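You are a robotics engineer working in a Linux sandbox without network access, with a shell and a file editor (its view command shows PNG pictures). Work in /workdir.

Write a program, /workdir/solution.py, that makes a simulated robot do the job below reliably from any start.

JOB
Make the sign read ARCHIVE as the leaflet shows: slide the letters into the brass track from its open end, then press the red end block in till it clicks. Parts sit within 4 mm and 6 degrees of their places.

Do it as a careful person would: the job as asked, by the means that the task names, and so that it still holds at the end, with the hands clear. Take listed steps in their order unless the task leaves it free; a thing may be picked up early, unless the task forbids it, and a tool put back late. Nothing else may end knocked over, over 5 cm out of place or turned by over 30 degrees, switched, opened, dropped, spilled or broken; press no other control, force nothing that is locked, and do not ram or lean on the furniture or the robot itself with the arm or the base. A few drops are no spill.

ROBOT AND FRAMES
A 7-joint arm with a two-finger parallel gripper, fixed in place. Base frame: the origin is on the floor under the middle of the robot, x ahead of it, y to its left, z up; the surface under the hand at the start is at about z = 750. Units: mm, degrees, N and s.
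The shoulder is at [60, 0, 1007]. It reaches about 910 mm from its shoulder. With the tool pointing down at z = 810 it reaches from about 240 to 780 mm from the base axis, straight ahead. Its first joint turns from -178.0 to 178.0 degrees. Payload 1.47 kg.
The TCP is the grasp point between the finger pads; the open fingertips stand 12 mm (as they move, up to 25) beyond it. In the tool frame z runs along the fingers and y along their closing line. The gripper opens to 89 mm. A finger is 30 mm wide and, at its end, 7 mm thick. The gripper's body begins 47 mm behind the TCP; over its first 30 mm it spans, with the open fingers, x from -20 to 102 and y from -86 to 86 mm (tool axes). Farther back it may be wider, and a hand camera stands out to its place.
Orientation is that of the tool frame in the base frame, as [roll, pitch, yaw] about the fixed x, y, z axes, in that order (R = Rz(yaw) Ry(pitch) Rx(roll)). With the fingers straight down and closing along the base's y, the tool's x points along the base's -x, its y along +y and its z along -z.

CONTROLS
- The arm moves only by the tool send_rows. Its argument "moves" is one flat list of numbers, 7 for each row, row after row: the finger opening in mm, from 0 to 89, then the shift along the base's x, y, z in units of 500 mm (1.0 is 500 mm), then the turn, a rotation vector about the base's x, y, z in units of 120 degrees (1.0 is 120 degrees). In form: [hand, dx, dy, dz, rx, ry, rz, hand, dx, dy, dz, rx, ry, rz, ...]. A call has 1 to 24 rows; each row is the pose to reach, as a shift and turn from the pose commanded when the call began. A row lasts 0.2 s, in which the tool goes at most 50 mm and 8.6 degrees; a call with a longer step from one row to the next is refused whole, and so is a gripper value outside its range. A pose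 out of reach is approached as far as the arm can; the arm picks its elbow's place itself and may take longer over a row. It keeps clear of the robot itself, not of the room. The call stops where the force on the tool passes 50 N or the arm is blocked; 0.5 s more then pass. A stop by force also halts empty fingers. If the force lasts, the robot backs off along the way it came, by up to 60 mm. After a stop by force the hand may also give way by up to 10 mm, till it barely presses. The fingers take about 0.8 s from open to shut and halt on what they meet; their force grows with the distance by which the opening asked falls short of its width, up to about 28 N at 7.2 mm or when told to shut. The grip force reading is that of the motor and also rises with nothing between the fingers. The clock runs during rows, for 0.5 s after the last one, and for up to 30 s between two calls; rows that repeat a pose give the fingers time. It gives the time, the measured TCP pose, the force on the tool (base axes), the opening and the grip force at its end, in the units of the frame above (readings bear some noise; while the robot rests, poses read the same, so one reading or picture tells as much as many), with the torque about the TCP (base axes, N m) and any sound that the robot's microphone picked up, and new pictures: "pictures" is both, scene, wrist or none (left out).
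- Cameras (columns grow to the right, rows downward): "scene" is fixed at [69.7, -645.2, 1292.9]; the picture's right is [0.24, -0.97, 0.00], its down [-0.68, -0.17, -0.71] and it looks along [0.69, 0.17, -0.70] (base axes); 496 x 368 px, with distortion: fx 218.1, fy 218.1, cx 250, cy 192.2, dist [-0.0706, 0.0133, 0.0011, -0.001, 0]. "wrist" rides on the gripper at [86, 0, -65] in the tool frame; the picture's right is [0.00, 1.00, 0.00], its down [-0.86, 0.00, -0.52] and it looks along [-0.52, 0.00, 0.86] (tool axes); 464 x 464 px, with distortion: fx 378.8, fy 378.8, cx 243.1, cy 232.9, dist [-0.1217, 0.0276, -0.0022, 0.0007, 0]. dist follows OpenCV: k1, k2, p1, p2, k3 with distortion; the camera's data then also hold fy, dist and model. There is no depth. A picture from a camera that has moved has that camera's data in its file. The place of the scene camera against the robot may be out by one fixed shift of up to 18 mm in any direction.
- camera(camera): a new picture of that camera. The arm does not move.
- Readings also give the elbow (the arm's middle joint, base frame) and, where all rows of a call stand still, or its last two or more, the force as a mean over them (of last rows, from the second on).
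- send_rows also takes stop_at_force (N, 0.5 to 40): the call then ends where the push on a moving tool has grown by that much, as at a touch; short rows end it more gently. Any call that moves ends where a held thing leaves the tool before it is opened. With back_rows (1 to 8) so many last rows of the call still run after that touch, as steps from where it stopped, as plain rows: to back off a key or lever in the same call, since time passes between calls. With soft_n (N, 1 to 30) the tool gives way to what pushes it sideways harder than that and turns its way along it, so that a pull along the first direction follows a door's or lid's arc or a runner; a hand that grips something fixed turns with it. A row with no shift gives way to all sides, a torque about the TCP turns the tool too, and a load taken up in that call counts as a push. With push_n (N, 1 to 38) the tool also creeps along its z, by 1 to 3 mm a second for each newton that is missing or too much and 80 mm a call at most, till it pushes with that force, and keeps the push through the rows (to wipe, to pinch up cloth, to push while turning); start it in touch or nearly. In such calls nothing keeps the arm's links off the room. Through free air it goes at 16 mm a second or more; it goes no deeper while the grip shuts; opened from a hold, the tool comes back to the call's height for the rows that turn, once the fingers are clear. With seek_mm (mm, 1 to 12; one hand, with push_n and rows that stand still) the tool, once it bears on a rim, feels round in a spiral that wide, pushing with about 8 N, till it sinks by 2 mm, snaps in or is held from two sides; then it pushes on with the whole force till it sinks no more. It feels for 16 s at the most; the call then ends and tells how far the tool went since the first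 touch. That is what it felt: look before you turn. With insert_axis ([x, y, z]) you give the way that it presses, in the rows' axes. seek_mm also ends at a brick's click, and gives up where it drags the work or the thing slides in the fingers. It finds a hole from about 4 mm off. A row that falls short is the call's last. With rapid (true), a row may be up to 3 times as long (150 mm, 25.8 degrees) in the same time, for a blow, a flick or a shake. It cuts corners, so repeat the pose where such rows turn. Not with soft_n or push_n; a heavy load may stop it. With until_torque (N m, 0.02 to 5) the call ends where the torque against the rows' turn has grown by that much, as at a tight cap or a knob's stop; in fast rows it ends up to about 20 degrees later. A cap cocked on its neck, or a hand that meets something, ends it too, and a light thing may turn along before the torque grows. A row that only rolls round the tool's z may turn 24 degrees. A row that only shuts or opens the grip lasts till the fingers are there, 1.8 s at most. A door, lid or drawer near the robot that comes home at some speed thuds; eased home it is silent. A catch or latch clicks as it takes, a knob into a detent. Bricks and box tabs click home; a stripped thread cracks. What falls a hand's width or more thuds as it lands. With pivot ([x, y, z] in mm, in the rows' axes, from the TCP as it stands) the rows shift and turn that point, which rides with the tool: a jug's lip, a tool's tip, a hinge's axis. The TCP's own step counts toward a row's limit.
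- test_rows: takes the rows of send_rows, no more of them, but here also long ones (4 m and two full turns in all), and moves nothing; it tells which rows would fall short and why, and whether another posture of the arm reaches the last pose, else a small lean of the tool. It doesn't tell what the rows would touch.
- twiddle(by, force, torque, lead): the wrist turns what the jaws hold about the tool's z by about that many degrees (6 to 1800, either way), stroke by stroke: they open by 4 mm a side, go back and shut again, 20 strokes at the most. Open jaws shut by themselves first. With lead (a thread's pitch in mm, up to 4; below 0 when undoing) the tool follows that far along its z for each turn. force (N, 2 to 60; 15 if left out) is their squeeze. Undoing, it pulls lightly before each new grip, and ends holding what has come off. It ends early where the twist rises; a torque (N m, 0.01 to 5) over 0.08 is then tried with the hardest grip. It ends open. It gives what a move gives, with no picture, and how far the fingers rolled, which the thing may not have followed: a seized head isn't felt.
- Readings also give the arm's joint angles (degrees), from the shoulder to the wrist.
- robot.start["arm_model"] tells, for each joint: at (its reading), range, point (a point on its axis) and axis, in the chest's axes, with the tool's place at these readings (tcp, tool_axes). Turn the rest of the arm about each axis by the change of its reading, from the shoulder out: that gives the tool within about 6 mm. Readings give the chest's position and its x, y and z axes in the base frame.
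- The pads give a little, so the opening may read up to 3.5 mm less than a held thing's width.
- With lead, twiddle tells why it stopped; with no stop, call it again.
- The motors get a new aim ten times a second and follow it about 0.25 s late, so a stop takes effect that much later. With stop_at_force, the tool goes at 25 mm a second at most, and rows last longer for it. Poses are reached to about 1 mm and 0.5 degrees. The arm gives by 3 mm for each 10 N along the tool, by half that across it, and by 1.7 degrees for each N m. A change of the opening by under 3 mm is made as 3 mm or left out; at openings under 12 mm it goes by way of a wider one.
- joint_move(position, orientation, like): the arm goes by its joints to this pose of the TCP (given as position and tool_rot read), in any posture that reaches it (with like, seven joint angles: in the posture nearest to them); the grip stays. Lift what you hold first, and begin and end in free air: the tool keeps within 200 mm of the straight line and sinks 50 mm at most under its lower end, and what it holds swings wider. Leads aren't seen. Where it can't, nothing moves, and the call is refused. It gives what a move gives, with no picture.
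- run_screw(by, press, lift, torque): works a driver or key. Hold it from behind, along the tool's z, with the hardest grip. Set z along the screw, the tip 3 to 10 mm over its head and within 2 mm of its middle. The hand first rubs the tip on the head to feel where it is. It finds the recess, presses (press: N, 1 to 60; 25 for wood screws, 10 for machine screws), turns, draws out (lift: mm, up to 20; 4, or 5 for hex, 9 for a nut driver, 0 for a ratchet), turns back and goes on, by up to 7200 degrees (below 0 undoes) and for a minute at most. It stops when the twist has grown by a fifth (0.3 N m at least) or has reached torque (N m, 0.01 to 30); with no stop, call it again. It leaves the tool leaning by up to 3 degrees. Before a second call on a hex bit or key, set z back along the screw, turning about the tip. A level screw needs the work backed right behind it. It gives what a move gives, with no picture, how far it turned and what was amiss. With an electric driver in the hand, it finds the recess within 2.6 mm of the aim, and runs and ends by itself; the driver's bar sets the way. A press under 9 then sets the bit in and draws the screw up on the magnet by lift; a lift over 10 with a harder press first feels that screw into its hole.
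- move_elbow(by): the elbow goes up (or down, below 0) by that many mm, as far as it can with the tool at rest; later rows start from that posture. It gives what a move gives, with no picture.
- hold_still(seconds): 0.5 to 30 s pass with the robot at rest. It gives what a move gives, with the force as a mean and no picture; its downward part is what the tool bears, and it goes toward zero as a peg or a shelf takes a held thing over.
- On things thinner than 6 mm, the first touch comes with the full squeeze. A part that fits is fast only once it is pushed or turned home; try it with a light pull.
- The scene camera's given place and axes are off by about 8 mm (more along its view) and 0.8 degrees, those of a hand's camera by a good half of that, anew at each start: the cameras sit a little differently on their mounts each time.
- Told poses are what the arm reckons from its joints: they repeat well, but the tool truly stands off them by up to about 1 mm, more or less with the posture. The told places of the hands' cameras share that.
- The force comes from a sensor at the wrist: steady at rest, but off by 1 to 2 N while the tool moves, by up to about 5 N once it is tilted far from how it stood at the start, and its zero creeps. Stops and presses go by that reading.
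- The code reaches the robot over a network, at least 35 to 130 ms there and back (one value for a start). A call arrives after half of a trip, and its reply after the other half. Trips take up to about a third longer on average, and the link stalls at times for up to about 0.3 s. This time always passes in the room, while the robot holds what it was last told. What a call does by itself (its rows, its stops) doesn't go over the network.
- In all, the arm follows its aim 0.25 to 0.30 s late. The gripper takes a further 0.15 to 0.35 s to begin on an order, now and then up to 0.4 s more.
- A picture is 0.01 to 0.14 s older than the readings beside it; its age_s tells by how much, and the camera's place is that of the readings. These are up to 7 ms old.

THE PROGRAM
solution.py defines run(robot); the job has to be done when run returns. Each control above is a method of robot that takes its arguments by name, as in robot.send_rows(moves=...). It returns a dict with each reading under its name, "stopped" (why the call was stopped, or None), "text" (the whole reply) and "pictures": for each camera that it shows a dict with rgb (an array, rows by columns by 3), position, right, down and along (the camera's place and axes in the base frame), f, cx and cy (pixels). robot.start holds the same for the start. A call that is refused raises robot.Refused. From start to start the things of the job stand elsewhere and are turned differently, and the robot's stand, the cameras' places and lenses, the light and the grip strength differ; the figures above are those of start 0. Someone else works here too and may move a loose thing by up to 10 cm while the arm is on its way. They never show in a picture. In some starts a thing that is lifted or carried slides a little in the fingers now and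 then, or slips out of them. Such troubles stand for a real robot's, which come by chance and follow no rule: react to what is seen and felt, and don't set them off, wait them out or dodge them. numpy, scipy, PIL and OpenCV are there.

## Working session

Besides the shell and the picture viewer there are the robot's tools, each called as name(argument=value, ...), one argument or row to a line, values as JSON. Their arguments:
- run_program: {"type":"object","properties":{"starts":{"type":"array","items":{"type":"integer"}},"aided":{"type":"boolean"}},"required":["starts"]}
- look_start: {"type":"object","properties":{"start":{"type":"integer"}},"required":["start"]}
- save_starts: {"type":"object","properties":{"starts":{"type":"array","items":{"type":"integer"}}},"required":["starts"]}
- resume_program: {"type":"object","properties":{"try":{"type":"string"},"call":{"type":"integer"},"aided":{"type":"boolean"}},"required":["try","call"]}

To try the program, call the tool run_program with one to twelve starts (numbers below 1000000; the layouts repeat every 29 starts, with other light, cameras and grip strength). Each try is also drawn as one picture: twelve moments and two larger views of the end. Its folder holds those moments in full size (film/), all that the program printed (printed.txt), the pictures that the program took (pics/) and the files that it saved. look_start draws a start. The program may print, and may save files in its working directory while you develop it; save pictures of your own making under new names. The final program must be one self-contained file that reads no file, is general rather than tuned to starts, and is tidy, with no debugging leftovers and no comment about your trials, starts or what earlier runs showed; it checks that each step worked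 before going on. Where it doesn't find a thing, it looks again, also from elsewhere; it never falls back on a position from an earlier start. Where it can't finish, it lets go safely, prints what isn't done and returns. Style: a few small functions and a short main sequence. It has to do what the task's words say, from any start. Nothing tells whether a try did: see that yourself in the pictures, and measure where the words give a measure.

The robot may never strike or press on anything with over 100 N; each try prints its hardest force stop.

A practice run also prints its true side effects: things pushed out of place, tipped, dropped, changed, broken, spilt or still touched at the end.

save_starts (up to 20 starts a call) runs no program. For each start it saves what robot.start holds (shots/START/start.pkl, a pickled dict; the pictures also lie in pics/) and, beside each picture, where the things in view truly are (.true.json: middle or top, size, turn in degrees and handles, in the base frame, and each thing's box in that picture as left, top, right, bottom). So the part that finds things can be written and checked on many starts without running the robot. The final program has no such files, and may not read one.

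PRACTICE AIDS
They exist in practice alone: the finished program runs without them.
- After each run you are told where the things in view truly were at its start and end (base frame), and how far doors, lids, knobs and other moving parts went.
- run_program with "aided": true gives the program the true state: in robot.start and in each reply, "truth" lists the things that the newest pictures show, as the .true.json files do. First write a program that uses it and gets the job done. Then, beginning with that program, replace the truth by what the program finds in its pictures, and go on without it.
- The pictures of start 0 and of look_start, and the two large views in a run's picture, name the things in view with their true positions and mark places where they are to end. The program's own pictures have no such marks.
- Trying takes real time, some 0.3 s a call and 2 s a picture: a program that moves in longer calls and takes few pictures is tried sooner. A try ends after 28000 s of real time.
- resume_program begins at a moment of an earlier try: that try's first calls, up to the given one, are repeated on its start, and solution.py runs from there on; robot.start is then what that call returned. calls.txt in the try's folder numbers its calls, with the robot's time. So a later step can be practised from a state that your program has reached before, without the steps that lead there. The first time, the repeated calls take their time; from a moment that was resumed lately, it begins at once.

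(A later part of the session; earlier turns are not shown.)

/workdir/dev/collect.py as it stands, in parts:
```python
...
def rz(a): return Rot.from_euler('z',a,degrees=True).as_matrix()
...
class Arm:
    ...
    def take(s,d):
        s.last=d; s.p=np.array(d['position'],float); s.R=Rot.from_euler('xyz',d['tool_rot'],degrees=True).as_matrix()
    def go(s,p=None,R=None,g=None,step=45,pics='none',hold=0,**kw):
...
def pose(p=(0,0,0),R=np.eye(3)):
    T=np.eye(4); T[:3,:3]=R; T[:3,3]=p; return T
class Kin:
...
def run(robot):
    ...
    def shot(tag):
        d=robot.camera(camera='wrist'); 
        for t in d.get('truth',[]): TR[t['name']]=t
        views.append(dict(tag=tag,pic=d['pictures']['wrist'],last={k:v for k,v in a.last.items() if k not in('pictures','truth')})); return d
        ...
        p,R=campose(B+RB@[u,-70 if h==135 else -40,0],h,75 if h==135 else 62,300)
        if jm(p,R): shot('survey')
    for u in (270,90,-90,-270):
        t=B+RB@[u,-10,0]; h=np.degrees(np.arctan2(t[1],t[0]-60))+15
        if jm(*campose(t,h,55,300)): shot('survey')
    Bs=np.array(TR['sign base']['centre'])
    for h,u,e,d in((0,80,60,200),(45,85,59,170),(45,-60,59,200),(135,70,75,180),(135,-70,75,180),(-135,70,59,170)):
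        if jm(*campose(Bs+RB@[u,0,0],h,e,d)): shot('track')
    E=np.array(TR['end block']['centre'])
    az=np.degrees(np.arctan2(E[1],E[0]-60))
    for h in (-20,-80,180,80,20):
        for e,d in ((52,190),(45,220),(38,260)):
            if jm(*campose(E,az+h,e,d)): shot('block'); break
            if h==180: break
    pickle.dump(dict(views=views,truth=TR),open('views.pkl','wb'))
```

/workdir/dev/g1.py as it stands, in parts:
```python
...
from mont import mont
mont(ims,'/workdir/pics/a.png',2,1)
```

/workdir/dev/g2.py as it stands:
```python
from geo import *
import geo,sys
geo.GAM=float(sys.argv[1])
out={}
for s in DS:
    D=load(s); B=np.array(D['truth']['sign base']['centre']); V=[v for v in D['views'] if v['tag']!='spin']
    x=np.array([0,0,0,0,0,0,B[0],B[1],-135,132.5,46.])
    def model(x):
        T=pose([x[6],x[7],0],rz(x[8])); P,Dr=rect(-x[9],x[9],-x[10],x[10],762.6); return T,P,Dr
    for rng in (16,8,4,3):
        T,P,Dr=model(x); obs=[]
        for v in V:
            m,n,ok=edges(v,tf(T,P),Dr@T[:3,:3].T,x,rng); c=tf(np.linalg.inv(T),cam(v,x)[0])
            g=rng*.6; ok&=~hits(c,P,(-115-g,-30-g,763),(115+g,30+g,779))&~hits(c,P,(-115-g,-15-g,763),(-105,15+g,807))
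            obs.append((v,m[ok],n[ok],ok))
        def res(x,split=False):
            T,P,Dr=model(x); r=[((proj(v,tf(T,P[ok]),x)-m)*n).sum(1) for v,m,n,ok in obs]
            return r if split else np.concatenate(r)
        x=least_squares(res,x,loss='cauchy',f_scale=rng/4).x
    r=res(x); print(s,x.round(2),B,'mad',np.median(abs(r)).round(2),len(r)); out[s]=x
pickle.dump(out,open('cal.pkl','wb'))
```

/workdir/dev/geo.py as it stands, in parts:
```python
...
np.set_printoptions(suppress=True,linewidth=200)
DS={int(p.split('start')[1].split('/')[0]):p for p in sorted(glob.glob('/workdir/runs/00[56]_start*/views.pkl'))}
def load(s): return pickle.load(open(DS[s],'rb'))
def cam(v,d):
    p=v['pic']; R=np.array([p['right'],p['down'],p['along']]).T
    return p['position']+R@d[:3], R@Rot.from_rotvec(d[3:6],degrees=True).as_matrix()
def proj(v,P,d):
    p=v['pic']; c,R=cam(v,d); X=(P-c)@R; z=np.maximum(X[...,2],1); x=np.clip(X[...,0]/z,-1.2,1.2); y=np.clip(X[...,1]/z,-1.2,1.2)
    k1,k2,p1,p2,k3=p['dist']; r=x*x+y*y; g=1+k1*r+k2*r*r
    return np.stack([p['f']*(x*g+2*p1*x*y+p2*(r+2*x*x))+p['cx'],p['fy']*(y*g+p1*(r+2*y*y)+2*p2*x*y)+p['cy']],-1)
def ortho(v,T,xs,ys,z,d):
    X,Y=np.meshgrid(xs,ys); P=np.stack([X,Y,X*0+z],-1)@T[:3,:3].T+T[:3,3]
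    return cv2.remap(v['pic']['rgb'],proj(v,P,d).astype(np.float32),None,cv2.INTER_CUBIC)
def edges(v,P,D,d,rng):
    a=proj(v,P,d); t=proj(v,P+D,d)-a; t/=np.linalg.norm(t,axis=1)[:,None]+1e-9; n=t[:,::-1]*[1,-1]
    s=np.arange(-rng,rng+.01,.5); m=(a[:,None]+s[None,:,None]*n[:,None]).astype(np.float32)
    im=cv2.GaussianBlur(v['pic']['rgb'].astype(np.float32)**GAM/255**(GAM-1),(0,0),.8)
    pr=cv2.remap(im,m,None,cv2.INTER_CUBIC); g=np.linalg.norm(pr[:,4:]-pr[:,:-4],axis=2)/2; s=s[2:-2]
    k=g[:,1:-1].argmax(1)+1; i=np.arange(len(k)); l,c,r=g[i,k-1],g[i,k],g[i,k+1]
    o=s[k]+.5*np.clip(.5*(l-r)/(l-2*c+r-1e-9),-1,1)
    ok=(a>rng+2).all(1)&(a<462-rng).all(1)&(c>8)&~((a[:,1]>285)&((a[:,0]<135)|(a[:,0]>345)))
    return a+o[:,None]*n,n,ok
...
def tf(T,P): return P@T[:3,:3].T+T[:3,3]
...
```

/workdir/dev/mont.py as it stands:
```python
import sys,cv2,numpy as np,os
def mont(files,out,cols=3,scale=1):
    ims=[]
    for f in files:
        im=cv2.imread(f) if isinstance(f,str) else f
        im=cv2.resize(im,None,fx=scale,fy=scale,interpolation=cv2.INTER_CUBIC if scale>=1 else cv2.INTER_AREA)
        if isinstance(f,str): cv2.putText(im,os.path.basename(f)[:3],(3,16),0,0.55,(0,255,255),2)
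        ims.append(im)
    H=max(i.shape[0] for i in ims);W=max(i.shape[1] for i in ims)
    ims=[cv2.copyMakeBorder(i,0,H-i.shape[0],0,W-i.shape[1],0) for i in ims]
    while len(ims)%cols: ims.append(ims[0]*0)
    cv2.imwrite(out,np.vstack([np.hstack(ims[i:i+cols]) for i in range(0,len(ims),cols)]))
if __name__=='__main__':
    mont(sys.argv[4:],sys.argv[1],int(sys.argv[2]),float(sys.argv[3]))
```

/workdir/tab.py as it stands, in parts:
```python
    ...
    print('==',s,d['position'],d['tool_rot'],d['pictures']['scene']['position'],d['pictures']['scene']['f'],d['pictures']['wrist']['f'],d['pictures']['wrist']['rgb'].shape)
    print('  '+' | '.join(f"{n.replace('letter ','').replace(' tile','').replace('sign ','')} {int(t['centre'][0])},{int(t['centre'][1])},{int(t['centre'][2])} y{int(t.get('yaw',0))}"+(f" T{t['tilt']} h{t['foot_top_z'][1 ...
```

```bash
cd /workdir/dev; sed -i 's/def edges(v,P,D,d,rng):/def edges(v,P,D,d,rng,out=None):/; s/; s=s\[2:-2\]/; s=s[2:-2]\n    if out is not None: g=(pr[:,4:,0]-pr[:,:-4,0])\/2*np.sign(((proj(v,P+out,d)-a)*n).sum(1))[:,None]/' geo.py
sed -i 's/132.5,46\./130,45./; s/rect(-x\[9\],x\[9\],-x\[10\],x\[10\],762.6)/rect(-130,130,-45,45,762.6)/; s/edges(v,tf(T,P),Dr@T\[:3,:3\].T,x,rng)/edges(v,tf(T,P),Dr@T[:3,:3].T,x,rng,(np.sign(P)*(1-Dr)*[1,1,0])@T[:3,:3].T)/' g2.py; python3 g2.py 1
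cat > g3.py <<'E'
from geo import *
from mont import mont
C=pickle.load(open('cal.pkl','rb'))
# photo-consistency height sweep of edge profiles across the track
def prof(v,T,x,axis,z,lo,hi,ts):
    o=np.arange(lo,hi,.5)
    im=ortho(v,T,o,ts,z,x) if axis=='y' else ortho(v,T,ts,o,z,x).transpose(1,0,2)
    if (im.sum(2)==0).any(): return None
    return im.astype(float).mean(1)
ims=[]
for axis,lo,hi,ts in (('y',10,60,np.arange(-35,35,.1)),('y',82,104,np.arange(-35,35,.1)),('x',-6,6,np.arange(60,130,.1)),('x',-6,6,np.arange(-130,-60,.1))):
    zs=np.arange(810,758,-.1); acc=np.zeros((len(zs),len(ts)))
    for s in DS:
        D=load(s); x=C[s]; T=pose([x[6],x[7],0],rz(x[8]))
        for v in D['views']:
            if v['tag'] not in('track','survey'): continue
            o=np.linspace(lo,hi,5); A,Z,O=np.meshgrid(ts[::2],zs[::4],o)
            P=np.stack([O,A,Z],-1) if axis=='y' else np.stack([A,O,Z],-1)
            m=proj(v,tf(T,P),x).astype(np.float32)
            if m.min()<0 or m.max()>463 or (m[...,1].max()>300 and (m[...,0].min()<120 or m[...,0].max()>360)): continue
            im=np.mean([cv2.remap(v['pic']['rgb'].astype(np.float32),m[:,:,k].copy(),None,cv2.INTER_CUBIC) for k in range(5)],0)
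            g=np.linalg.norm(np.gradient(np.log(im+30),axis=1),axis=2); g=cv2.GaussianBlur(g,(0,0),.8)
            pk=(g>=np.roll(g,1,1))&(g>np.roll(g,-1,1))
            acc+=cv2.resize(cv2.GaussianBlur(np.minimum(g,.06)*pk,(0,0),.8),acc.shape[::-1])
    im=cv2.applyColorMap(np.uint8(255*acc/acc.max()),cv2.COLORMAP_INFERNO)
    for z in range(760,810,5): y=int((810-z)*10); cv2.line(im,(0,y),(12,y),(255,255,255)); cv2.putText(im,str(z),(14,y+4),0,.4,(255,255,255))
    for t in range(int(ts[0])+5,int(ts[-1]),5): y=int((t-ts[0])*10); cv2.line(im,(y,0),(y,12),(255,255,255)); cv2.putText(im,str(t),(y-12,24),0,.4,(255,255,255))
    ims.append(im)
mont(ims,'/workdir/pics/a.png',2,1)
ims=[]
for s in (11,12,23):
    D=load(s); x=C[s]; T=pose([x[6],x[7],0],rz(x[8])); V=[v for v in D['views'] if v['tag']=='track']
    for v in (V[0],V[1],V[3],V[5]):
        im=ortho(v,T,np.arange(65,120,.125),np.arange(18,-18,-.125),787,x)[:,:,::-1].copy()
        for t in range(70,120,5): cv2.line(im,((t-65)*8,0),((t-65)*8,14 if t%10==0 else 7),(255,255,255))
        for t in range(-15,16,5): cv2.line(im,(0,(18-t)*8),(10,(18-t)*8),(255,255,255))
        ims.append(im)
mont(ims,'/workdir/pics/b.png',4,1)
E
python3 g3.py
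```

```text
11 [  -2.42    0.61    9.64   -0.19    0.03   -0.01  397.77 -512.48 -135.02  130.     45.  ] [ 398. -511.  785.] mad 0.24 1852
13 [  -0.96    2.13   -4.57   -0.38    0.2    -0.14  292.16 -475.97 -134.97  130.     45.  ] [ 292. -476.  785.] mad 0.23 1980
0 [   3.7     0.37  -12.39    0.26   -0.75   -0.08  397.68 -369.53 -134.97  130.     45.  ] [ 398. -370.  785.] mad 0.18 2280
12 [  -6.34   -0.51   -4.01    0.06    0.04    0.33  327.33 -440.41 -135.03  130.     45.  ] [ 327. -440.  785.] mad 0.24 1985
2 [   1.41   -0.67   -3.04   -0.35   -0.21   -0.1   256.43 -510.85 -135.07  130.     45.  ] [ 257. -511.  785.] mad 0.17 1975
20 [   0.29    5.02    1.42    0.41   -0.05   -0.07  363.17 -405.79 -135.03  130.     45.  ] [ 363. -405.  785.] mad 0.17 2023
22 [   1.33    2.49    1.51    0.13    0.      0.19  291.86 -547.4  -135.    130.     45.  ] [ 292. -547.  785.] mad 0.2 1972
23 [   1.02    0.36    7.17   -0.3     0.2     0.25  363.23 -546.88 -134.87  130.     45.  ] [ 363. -547.  785.] mad 0.16 1742
6 [  -0.92    1.71   13.84   -0.31    0.31   -0.14  362.32 -476.01 -135.11  130.     45.  ] [ 363. -476.  785.] mad 0.19 1873
```

View /workdir/pics/a.png

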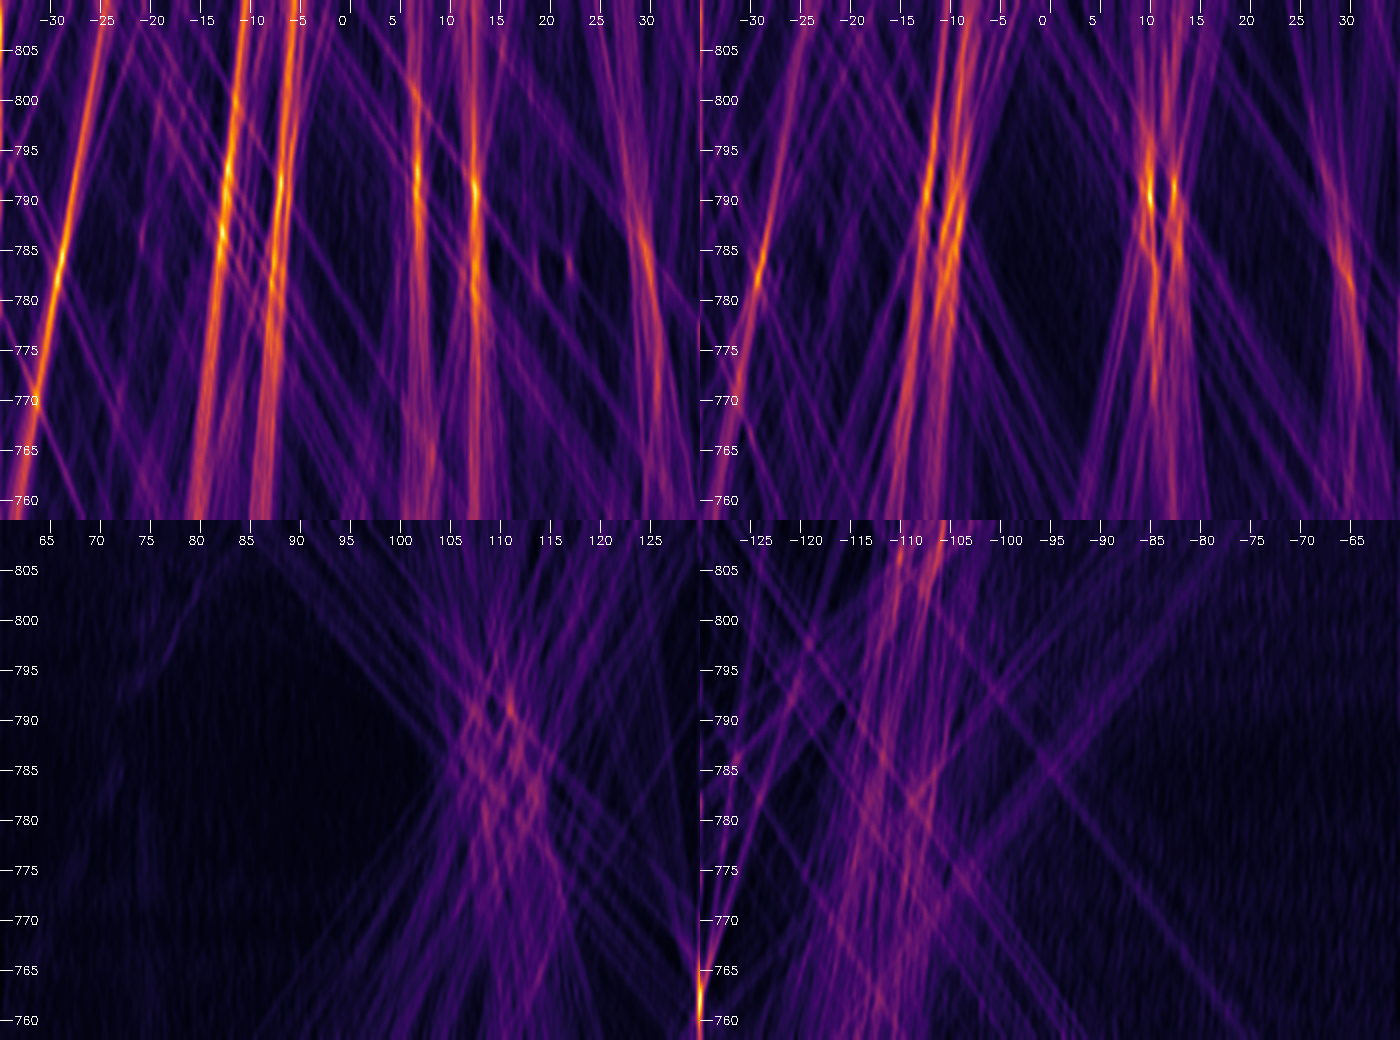

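View /workdir/pics/b.png

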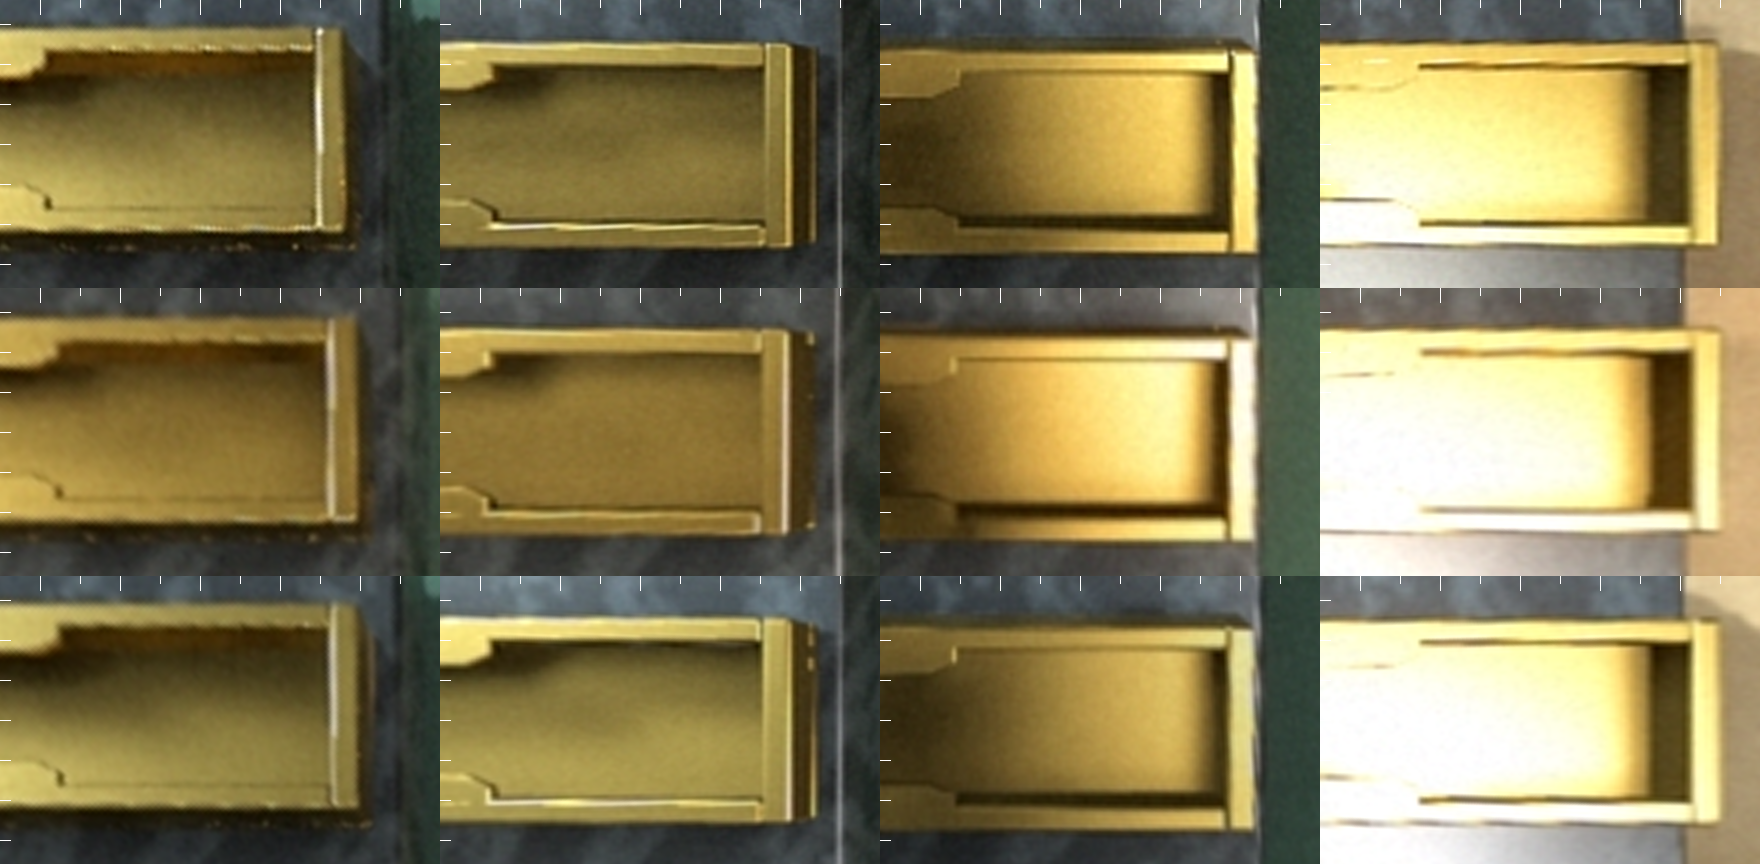

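```bash
cd /workdir/dev
cat > g4.py <<'E'
from geo import *
from mont import mont
import warnings; warnings.simplefilter('ignore')
C=pickle.load(open('cal.pkl','rb'))
ims=[]
xs=np.arange(-440,440,2.); ys=np.arange(180,-200,-2.); X,Y=np.meshgrid(xs,ys)
G=np.where((abs(X)<275)&(Y>-58)&(Y<162),762,750)
for s in DS:
    D=load(s); x=C[s]; T=pose([x[6],x[7],0],rz(x[8])); V=[v for v in D['views'] if v['tag']=='survey']
    out=[]
    for h in (40,27,14):
        st=[]
        for v in V:
            m=proj(v,tf(T,np.stack([X,Y,G+h],-1)),x).astype(np.float32)
            im=np.log(cv2.GaussianBlur(v['pic']['rgb'].astype(np.float32),(0,0),1)+10); f=im.min(2)
            f=f-cv2.morphologyEx(f,cv2.MORPH_OPEN,np.ones((61,61)))
            f[300:,:120]=np.nan; f[300:,360:]=np.nan
            st.append(cv2.remap(f,m,None,cv2.INTER_LINEAR,borderValue=np.nan))
        st=np.sort(np.array(st),0); n=np.isfinite(st).sum(0); o=np.take_along_axis(st,(n//4)[None],0)[0]; o[n<2]=0
        out.append(o)
    im=np.uint8(np.clip(np.stack(out,-1)*400,0,255)); im[n<2]=(60,0,60); im=im.copy()
    for t in D['truth'].values():
        if 'tile' in t['name']:
            p=tf(np.linalg.inv(T),np.array(t['centre'])); cv2.circle(im,(int((p[0]+440)/2),int((180-p[1])/2)),16,(0,255,0))
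    ims.append(im)
    print(s,[int(np.median(v['pic']['rgb'][340:380,60:90])) for v in V],[int(v['pic']['rgb'].mean()) for v in V])
mont(ims,'/workdir/pics/a.png',3,1.3)
E
python3 g4.py
```

```text
11 [65, 71, 60, 20, 19, 25, 23, 27, 29, 25, 47, 89, 94, 68] [96, 123, 98, 97, 101, 125, 105, 118, 104, 105, 86, 104, 119, 107]
13 [77, 82, 78, 69, 21, 26, 25, 20, 32, 34, 31, 29, 97, 105, 90] [105, 131, 119, 114, 106, 129, 140, 111, 131, 111, 123, 101, 108, 121, 125]
0 [49, 49, 37, 39, 15, 18, 19, 19, 23, 30, 26, 27, 46, 49, 51, 43] [81, 105, 79, 85, 79, 92, 103, 87, 98, 100, 93, 79, 89, 85, 95, 93]
12 [51, 56, 54, 59, 57, 63, 66, 58, 38, 38, 38, 20, 21, 21, 26] [91, 116, 105, 108, 100, 115, 122, 96, 101, 101, 104, 92, 108, 105, 96]
2 [47, 65, 60, 59, 19, 26, 23, 19, 32, 33, 33, 39, 70, 80, 66] [93, 138, 122, 125, 104, 125, 133, 107, 129, 119, 133, 122, 119, 129, 124]
20 [35, 40, 38, 35, 16, 17, 17, 18, 19, 32, 22, 22, 38, 40, 40, 35] [71, 104, 95, 89, 88, 102, 99, 84, 85, 105, 95, 80, 90, 88, 92, 84]
22 [41, 41, 42, 13, 15, 15, 16, 15, 22, 20, 24, 55, 52, 45] [71, 90, 88, 79, 89, 93, 82, 80, 86, 88, 79, 87, 83, 78]
23 [70, 88, 74, 20, 22, 23, 21, 29, 39, 48, 110, 107, 97] [92, 138, 110, 98, 110, 131, 110, 128, 122, 102, 111, 112, 122]
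6 [34, 39, 38, 42, 11, 14, 15, 17, 20, 23, 18, 39, 51, 51, 44] [63, 89, 78, 81, 67, 80, 87, 77, 89, 82, 79, 71, 78, 86, 80]
```

View /workdir/pics/a.png

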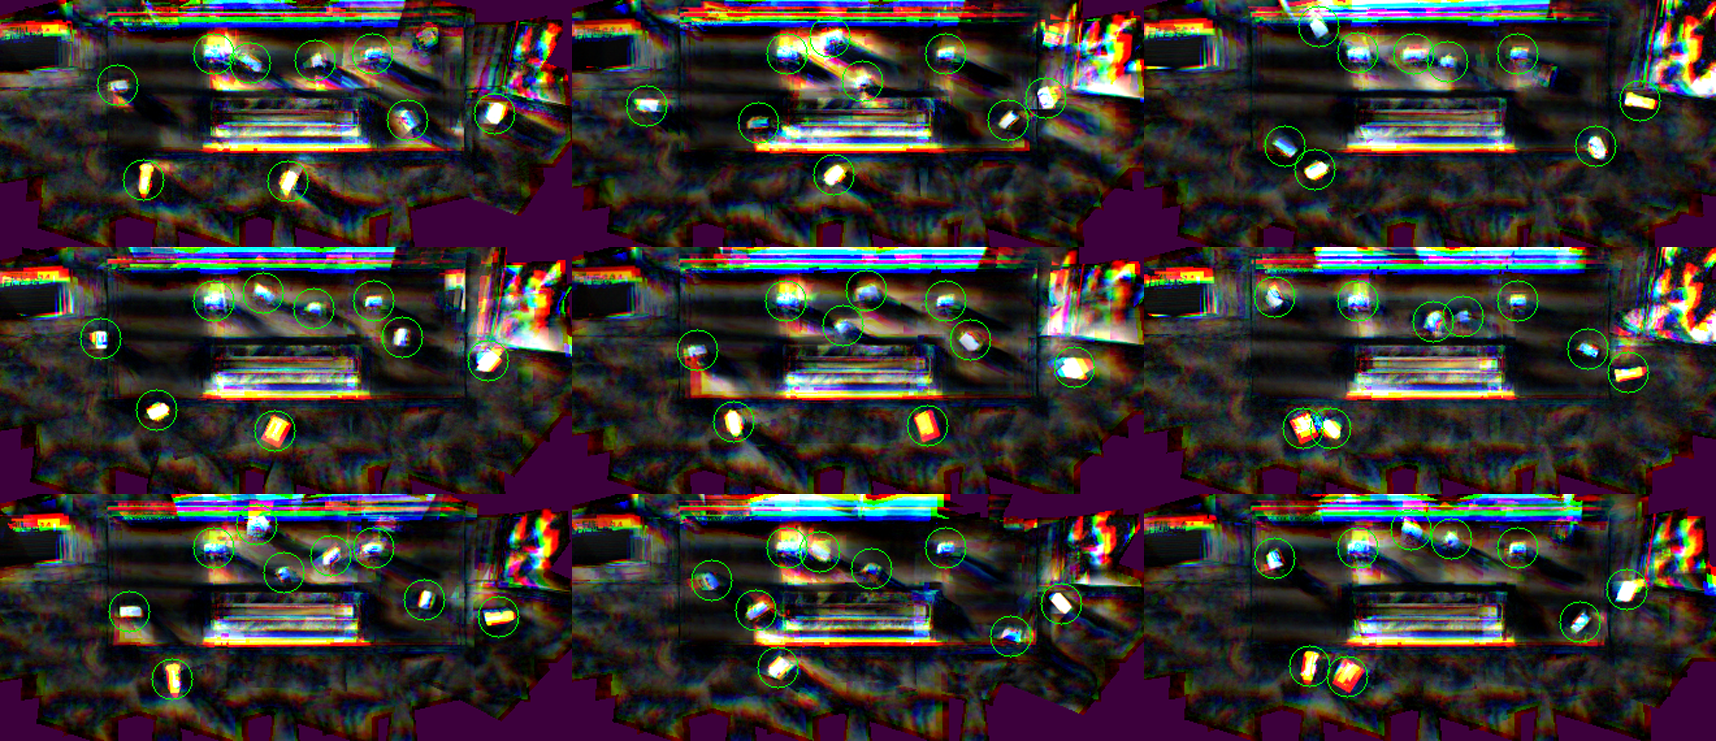

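```bash
mkdir -p /workdir/src; cd /workdir/src; cat > a_base.py <<'E'
"""Set the word ARCHIVE in the brass track of a letter sign and lock it with the end block.

Units are mm, degrees and N. A pose is a 4 x 4 matrix. A part's frame has its origin under the
middle of its foot, x along its width, z up, and its letter on the -y face. The frames of the board
and of the track lie under the middle of the green mat and of the plinth, at floor level, with x
toward the track's open end and y toward the leaflet.
"""
from dataclasses import dataclass
from functools import lru_cache
from itertools import product

import cv2
import numpy as np
from scipy.ndimage import maximum_filter
from scipy.spatial.transform import Rotation

WORD = "ARCHIVE"
BLOCK = "end block"
WIDTH = {"A": 29, "R": 26, "C": 27, "H": 28, "I": 15, "V": 30, "E": 24, "N": 31, "F": 22, BLOCK: 32}

DESK, BOARD_TOP, MAT_TOP, PLINTH_TOP, TRACK_FLOOR, TRACK_TOP = 750, 762, 762.6, 783, 783, 791
CLOSED_END, POCKET_START, POCKET_END = -106.5, 74.3, 107.5
BOARD = ((-275, -58, DESK), (275, 162, BOARD_TOP))
PLINTH = ((-114.5, -30, MAT_TOP), (114.5, 30, PLINTH_TOP))
RAIL = ((-110.5, -12.5, PLINTH_TOP), (110.7, 12.5, TRACK_TOP))
END_STOP = ((-110.5, -12.5, TRACK_TOP), (CLOSED_END, 12.5, 807))
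SIGN = (PLINTH, RAIL, END_STOP)


class Trouble(Exception):
    """A step did not work out."""


# ---------------------------------------------------------------- geometry

def shift(x=0.0, y=0.0, z=0.0):
    pose = np.eye(4)
    pose[:3, 3] = x, y, z
    return pose


def turn(x=0.0, y=0.0, z=0.0):
    """The pose that turns by this rotation vector."""
    pose = np.eye(4)
    pose[:3, :3] = cv2.Rodrigues(np.radians([x, y, z]))[0]
    return pose


def nudge(step):
    return shift(*step[:3]) @ turn(*step[3:6])


inv = np.linalg.inv
norm = np.linalg.norm
DOWN = turn(y=180)


def apply(pose, points):
    return np.asarray(points) @ pose[:3, :3].T + pose[:3, 3]


def apply_all(poses, points):
    return points @ poses[:, :3, :3].transpose(0, 2, 1) + poses[:, None, :3, 3]


def rotvec(pose):
    return Rotation.from_matrix(pose[:3, :3]).as_rotvec(degrees=True)


def apart(a, b):
    return norm(a[:3, 3] - b[:3, 3])


def bearing(vector):
    return np.degrees(np.arctan2(vector[1], vector[0]))


def corners(box):
    return np.array(list(product(*zip(*box))), float)


def grown(box, by):
    return np.subtract(box[0], by), np.add(box[1], by)


def box_distance(points, box):
    """Distance of points from a box, negative inside it."""
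    out = np.maximum(np.subtract(box[0], points), np.subtract(points, box[1]))
    return norm(np.maximum(out, 0), axis=-1) + np.minimum(out.max(-1), 0)


def hidden(points, eye, boxes):
    """Which points have one of the boxes between them and the eye."""
    ray = eye - points + 1e-7
    blocked = np.zeros(ray.shape[:-1], bool)
    for low, high in boxes:
        a, b = (low - points) / ray, (high - points) / ray
        enter, leave = np.minimum(a, b).max(-1), np.maximum(a, b).min(-1)
        blocked |= (leave > np.maximum(enter, 0) + 1e-4) & (enter < 1)
    return blocked


def part_boxes(width, block):
    if block:
        return ((-16, -9, 0), (16, 9, 10)), ((-12, -6, 10), (12, 6, 24))
    half = width / 2
    return ((-half, -9, 0), (half, 9, 4)), ((-half, -6, 4), (half, 6, 40))


@lru_cache(None)
def creases(boxes, spacing):
    """Points along the edges of a body made of boxes, and the edges' directions."""
    points, directions = [], []
    for box, axis in product(boxes, range(3)):
        along, side, up = np.roll(np.eye(3), -axis, 0)
        length = box[1][axis] - box[0][axis]
        count = max(1, round(length / spacing))
        for corner in corners(box)[corners(box)[:, axis] == box[0][axis]]:
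            edge = corner + np.outer((np.arange(count) + 0.5) * length / count, along)
            filled = sum(np.any([box_distance(edge + a * side + b * up, c) < 0 for c in boxes], 0)
                         for a, b in product((-0.1, 0.1), repeat=2))
            points += list(edge[filled % 2 == 1])
            directions += [along] * int((filled % 2).sum())
    return np.array(points), np.array(directions)


@dataclass(eq=False)
class Part:
    """A letter tile or the end block; a tile has no name until its letter has been read."""
    pose: np.ndarray
    width: float
    name: str = None
    fit: float = 0.0

    @property
    def boxes(self):
        return part_boxes(self.width, self.name == BLOCK)

    @property
    def height(self):
        return self.boxes[1][1][2]

    @property
    def centre(self):
        return apply(self.pose, [0, 0, self.height / 2])

    @property
    def upright(self):
        return self.pose[2, 2] > 0.95

    def edges(self, spacing=2.5):
        nominal = round(self.width)
        points, directions = creases(part_boxes(nominal, self.name == BLOCK), spacing)
        return points * [self.width / nominal, 1, 1], directions
E
cat > b_pic.py <<'E'


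# ---------------------------------------------------------------- pictures

def fingertip(opening):
    """How far the fingertips stand beyond the TCP."""
    return np.interp(opening, (0, 12, 30, 45, 60, 75, 89), (25, 25, 24.3, 22.7, 20.3, 16.8, 12))


def finger_boxes(opening):
    inner, tip = opening / 2, fingertip(opening)
    return (((-15, inner, -47), (15, inner + 16, tip)), ((-15, -inner - 16, -47), (15, -inner, tip)))


class Picture:
    """A picture of the wrist camera. `mount` is the correction to the camera's told place."""

    def __init__(self, shot, tool, opening, mount):
        self.rgb, self.tool, self.mount = np.asarray(shot["rgb"]), tool, mount
        self.told = shift(*shot["position"])
        self.told[:3, :3] = np.array([shot["right"], shot["down"], shot["along"]]).T
        self.focal = np.array([shot["f"], shot.get("fy", shot["f"])])
        self.middle = np.array([shot["cx"], shot["cy"]])
        self.distortion = shot.get("dist", np.zeros(5))
        self.smooth = cv2.GaussianBlur(self.rgb.astype(np.float32), (0, 0), 0.9)
        self.clear = self._clear_of_fingers(opening)
        slope = (cv2.Sobel(self.smooth, -1, 1, 0) + 1j * cv2.Sobel(self.smooth, -1, 0, 1)) / 8
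        # Edge direction as a doubled angle; the length goes toward 1 on a distinct edge.
        self.grain = -(slope ** 2).sum(2) / ((abs(slope) ** 2).sum(2) + 16) * self.clear

    def _clear_of_fingers(self, opening):
        clear = np.zeros(self.rgb.shape[:2], np.uint8)
        clear[3:-3, 3:-3] = 1
        for box in finger_boxes(opening):
            outline = self.project(apply(self.tool, corners(grown(box, 1))))
            cv2.fillConvexPoly(clear, cv2.convexHull(outline.astype(np.int32)), 0)
        return clear

    @property
    def eye(self):
        return (self.told @ self.mount)[:3, 3]

    def project(self, points):
        seen = apply(inv(self.told @ self.mount), points)
        flat = seen[..., :2] / np.maximum(seen[..., 2:], 1)
        x, y = np.moveaxis(flat, -1, 0)
        k1, k2, p1, p2, k3 = self.distortion
        r = np.minimum(x * x + y * y, 1.5)
        skew = np.stack([2 * p1 * x * y + p2 * (r + 2 * x * x), p1 * (r + 2 * y * y) + 2 * p2 * x * y], -1)
        bent = flat * (1 + r * (k1 + r * (k2 + r * k3)))[..., None] + skew * (r < 1.5)[..., None]
        return np.clip(bent * self.focal + self.middle, -5000, 5000)

    def tangents(self, points, directions):
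        """Where edge points are seen, and the edges' directions there, in pixels per mm."""
        pixels = self.project(points)
        return pixels, (self.project(points + directions) - pixels) @ [1, 1j]

    def shows(self, points, bodies=()):
        """Which points are in the picture and behind neither the fingers nor these bodies."""
        shown = sample(self.clear, self.project(points), cv2.INTER_NEAREST) > 0
        for pose, boxes in bodies:
            back = inv(pose)
            shown &= ~hidden(apply(back, points), apply(back, self.eye), boxes)
        return shown

    def find_edges(self, points, directions, reach, brighter=None):
        """The picture's edges within `reach` pixels of a model's: their places, normals and weights.

        With `brighter`, only edges count where the red channel rises in these directions.
        """
        pixels, tangent = self.tangents(points, directions)
        normals = np.stack([tangent.imag, -tangent.real], 1) / (abs(tangent)[:, None] + 1e-9)
        steps = np.arange(-reach - 1.5, reach + 1.6, 0.5)
        probes = pixels[:, None] + steps[:, None] * normals[:, None]
        profile = sample(self.smooth, probes, cv2.INTER_CUBIC)
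        slope = (profile[:, 4:] - profile[:, :-4]) / 2
        if brighter is None:
            slope = norm(slope, axis=2)
        else:
            slope = slope[..., 0] * np.sign(((self.project(points + brighter) - pixels) * normals).sum(1))[:, None]
        before, here, after, steps = slope[:, :-2], slope[:, 1:-1], slope[:, 2:], steps[3:-3]
        merit = (here >= before) * (here > after) * np.sqrt(np.maximum(here - 1.5, 0)) * np.exp(-(steps / reach) ** 2)
        best = np.arange(len(pixels)), merit.argmax(1)
        between = 0.25 * (before - after)[best] / np.minimum((before - 2 * here + after)[best], -1e-6)
        found = pixels + (steps[best[1]] + np.clip(between, -0.25, 0.25))[:, None] * normals
        grain = sample(self.grain.view(np.float32).reshape(*self.clear.shape, 2), found) @ [1, 1j]
        aligned = (grain * np.exp(-2j * np.angle(tangent))).real
        return found, normals, np.maximum(aligned, 0) ** 2 * (merit[best] > 0)


def sample(image, pixels, how=cv2.INTER_LINEAR):
    pixels = np.asarray(pixels, np.float32)
    if not pixels.size:
        return np.zeros(pixels.shape[:-1] + image.shape[2:], image.dtype)
    rows = pixels.reshape(-1, pixels.shape[-2] if pixels.ndim > 1 else 1, 2)
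    return cv2.remap(image, rows, None, how).reshape(pixels.shape[:-1] + image.shape[2:])


def robust_step(misfit, weights, scale, stiffness, drift=0.0):
    """The step that minimises a nearly linear misfit; springs pull `drift` + step toward zero."""
    springs = np.diag(np.square(stiffness, dtype=float))
    step = np.zeros(len(springs))
    error = misfit(step)
    slopes = np.stack([(misfit(probe) - error) / 0.01 for probe in 0.01 * np.eye(len(step))], 1)
    for _ in range(4):
        trust = slopes.T * weights / (1 + ((error + slopes @ step) / scale) ** 2)
        step = -np.linalg.solve(trust @ slopes + springs, trust @ error + springs @ (drift + 0 * step))
    return step
E
cd ../dev; cat > lib.py <<'E'
import pickle,glob,sys,time
for f in sorted(glob.glob('/workdir/src/[a-y]_*.py')): exec(compile(open(f).read(),f,'exec'))
np.set_printoptions(suppress=True,linewidth=200,precision=2)
from mont import mont
DS={int(p.split('start')[1].split('/')[0]):p for p in sorted(glob.glob('/workdir/runs/00[56]_start*/views.pkl'))}
CAL=pickle.load(open('/workdir/dev/cal.pkl','rb'))
def load(s,tags=('survey',),cal=True):
    D=pickle.load(open(DS[s],'rb')); x=CAL[s]; M=nudge(x[:6]) if cal else np.eye(4); P=[]
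    for v in D['views']:
        if v['tag'] in tags:
            T=shift(*v['last']['position']); T[:3,:3]=Rotation.from_euler('xyz',v['last']['tool_rot'],degrees=True).as_matrix()
            P.append(Picture(v['pic'],T,89,M))
    return P,shift(x[6],x[7])@turn(z=x[8]),D['truth']
def crop(pic,part,size=34,out=200,draw=True):
    c=pic.project(part.centre); r=size*379/norm(pic.eye-part.centre); k=out/2/r
    im=cv2.warpAffine(pic.rgb,np.array([[k,0,out/2-k*c[0]],[0,k,out/2-k*c[1]]]),(out,out),flags=cv2.INTER_CUBIC)[:,:,::-1].copy()
    P,_=part.edges(); P=apply(part.pose,P); P=P[pic.shows(P,[(part.pose,part.boxes)])]
    if draw:
        for p in (pic.project(P)-c)*k+out/2: cv2.circle(im,(int(round(p[0])),int(round(p[1]))),1,(255,0,0),-1)
    return im
E
cat > t1.py <<'E'
exec(open('lib.py').read())
# measure tile dims and glyphs
G={};DD={}
for s in DS:
    pics,B,tr=load(s,('survey','track','block'))
    for n,t in tr.items():
        if 'tile' not in n or t['tilt']: continue
        L=n[7].upper(); p=Part(shift(*t['centre'][:2],t['foot_top_z'][0])@turn(z=t['yaw']),WIDTH[L],L)
        P,Dr=p.edges(); x=np.zeros(8)
        def mod(x):
            Q=P.copy(); Q[:,0]*=1+x[3]/p.width; Q[:,1]+=np.sign(P[:,1])*((abs(P[:,1])==6)*x[4]+(abs(P[:,1])==9)*x[5]); Q[:,2]+=(P[:,2]==4)*x[6]+(P[:,2]==40)*x[7]
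            return apply(p.pose@shift(x[0],x[1])@turn(z=x[2]),Q)
        for reach in (4,3,2):
            obs=[]
            for c in pics:
                ok=c.shows(apply(p.pose,P),[(p.pose,p.boxes),(B,SIGN)])
                if ok.sum()>30 and norm(c.eye-p.centre)<300: obs.append((c,ok,*c.find_edges(mod(x)[ok],Dr[ok]@p.pose[:3,:3].T,reach)))
            if not obs: break
            x=x+robust_step(lambda d:np.concatenate([((c.project(mod(x+d)[ok])-f)*nn).sum(1) for c,ok,f,nn,w in obs]),np.concatenate([o[4] for o in obs]),reach/3,np.ones(8)*.5,x)
        if len(obs)>=3: DD.setdefault(L,[]).append(x)
        T=p.pose@shift(x[0],x[1])@turn(z=x[2])
        X,Z=np.meshgrid(np.arange(-16,16,.2),np.arange(42,0,-.2)); F=apply(T,np.stack([X,X*0-6,Z],-1))
        for c in pics:
            e=apply(inv(T),c.eye)
            if -e[1]/norm(e)>.45 and norm(e)<330 and c.shows(F[::20,::20]).all(): G.setdefault(L,[]).append(sample(c.rgb,c.project(F)))
for L,v in DD.items(): print(L,len(v),np.median(v,0),np.std(v,0))
ims=[]
for L,v in G.items():
    im=np.uint8(np.mean(v,0))[:,:,::-1].copy(); ims.append(im)
    for z in range(0,42,5):
        for x in range(-15,16,5): cv2.circle(im,((x+16)*5,(42-z)*5),1,(0,0,255),-1)
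pickle.dump({L:np.mean(v,0) for L,v in G.items()},open('glyphs.pkl','wb'))
mont(ims,'/workdir/pics/a.png',9,1)
E
python3 t1.py
```

```text
A 9 [ 0.43  0.44 -0.31 -0.17 -0.09 -0.2  -0.17 -0.53] [0.51 0.48 0.31 0.24 0.09 0.24 0.87 0.27]
R 5 [ 0.17  0.34  0.05 -0.37 -0.08 -0.03 -1.88 -0.37] [0.23 0.81 0.63 0.2  0.08 0.27 1.65 0.18]
C 6 [ 0.35  0.48 -0.24  0.   -0.17  0.18 -0.95 -0.13] [0.48 0.42 0.41 0.16 0.12 0.11 0.42 0.44]
I 8 [ 0.24 -0.12 -0.15 -0.39 -0.1  -0.13 -0.16 -0.37] [0.48 0.65 0.39 0.25 0.05 0.15 1.01 0.2 ]
E 6 [ 0.69 -0.01 -0.01 -0.26 -0.09  0.04 -0.37 -0.54] [0.68 0.18 0.62 0.16 0.05 0.07 0.49 0.13]
N 9 [-0.25  0.46 -0.27 -0.13 -0.12 -0.25 -1.08 -0.85] [0.64 0.59 0.38 0.3  0.14 0.24 1.06 0.63]
F 9 [ 0.21  0.32 -0.36 -0.47 -0.11 -0.07 -0.05 -0.45] [0.51 0.57 0.26 0.13 0.05 0.13 0.64 0.33]
H 7 [ 0.11  0.23 -0.1  -0.09 -0.11 -0.09 -0.31 -0.33] [0.42 0.49 0.16 0.2  0.16 0.29 1.28 0.81]
V 5 [ 0.16 -0.41 -0.23 -0.23 -0.15 -0.05 -0.25 -0.33] [0.29 0.31 0.33 0.2  0.06 0.13 0.7  0.22]
```

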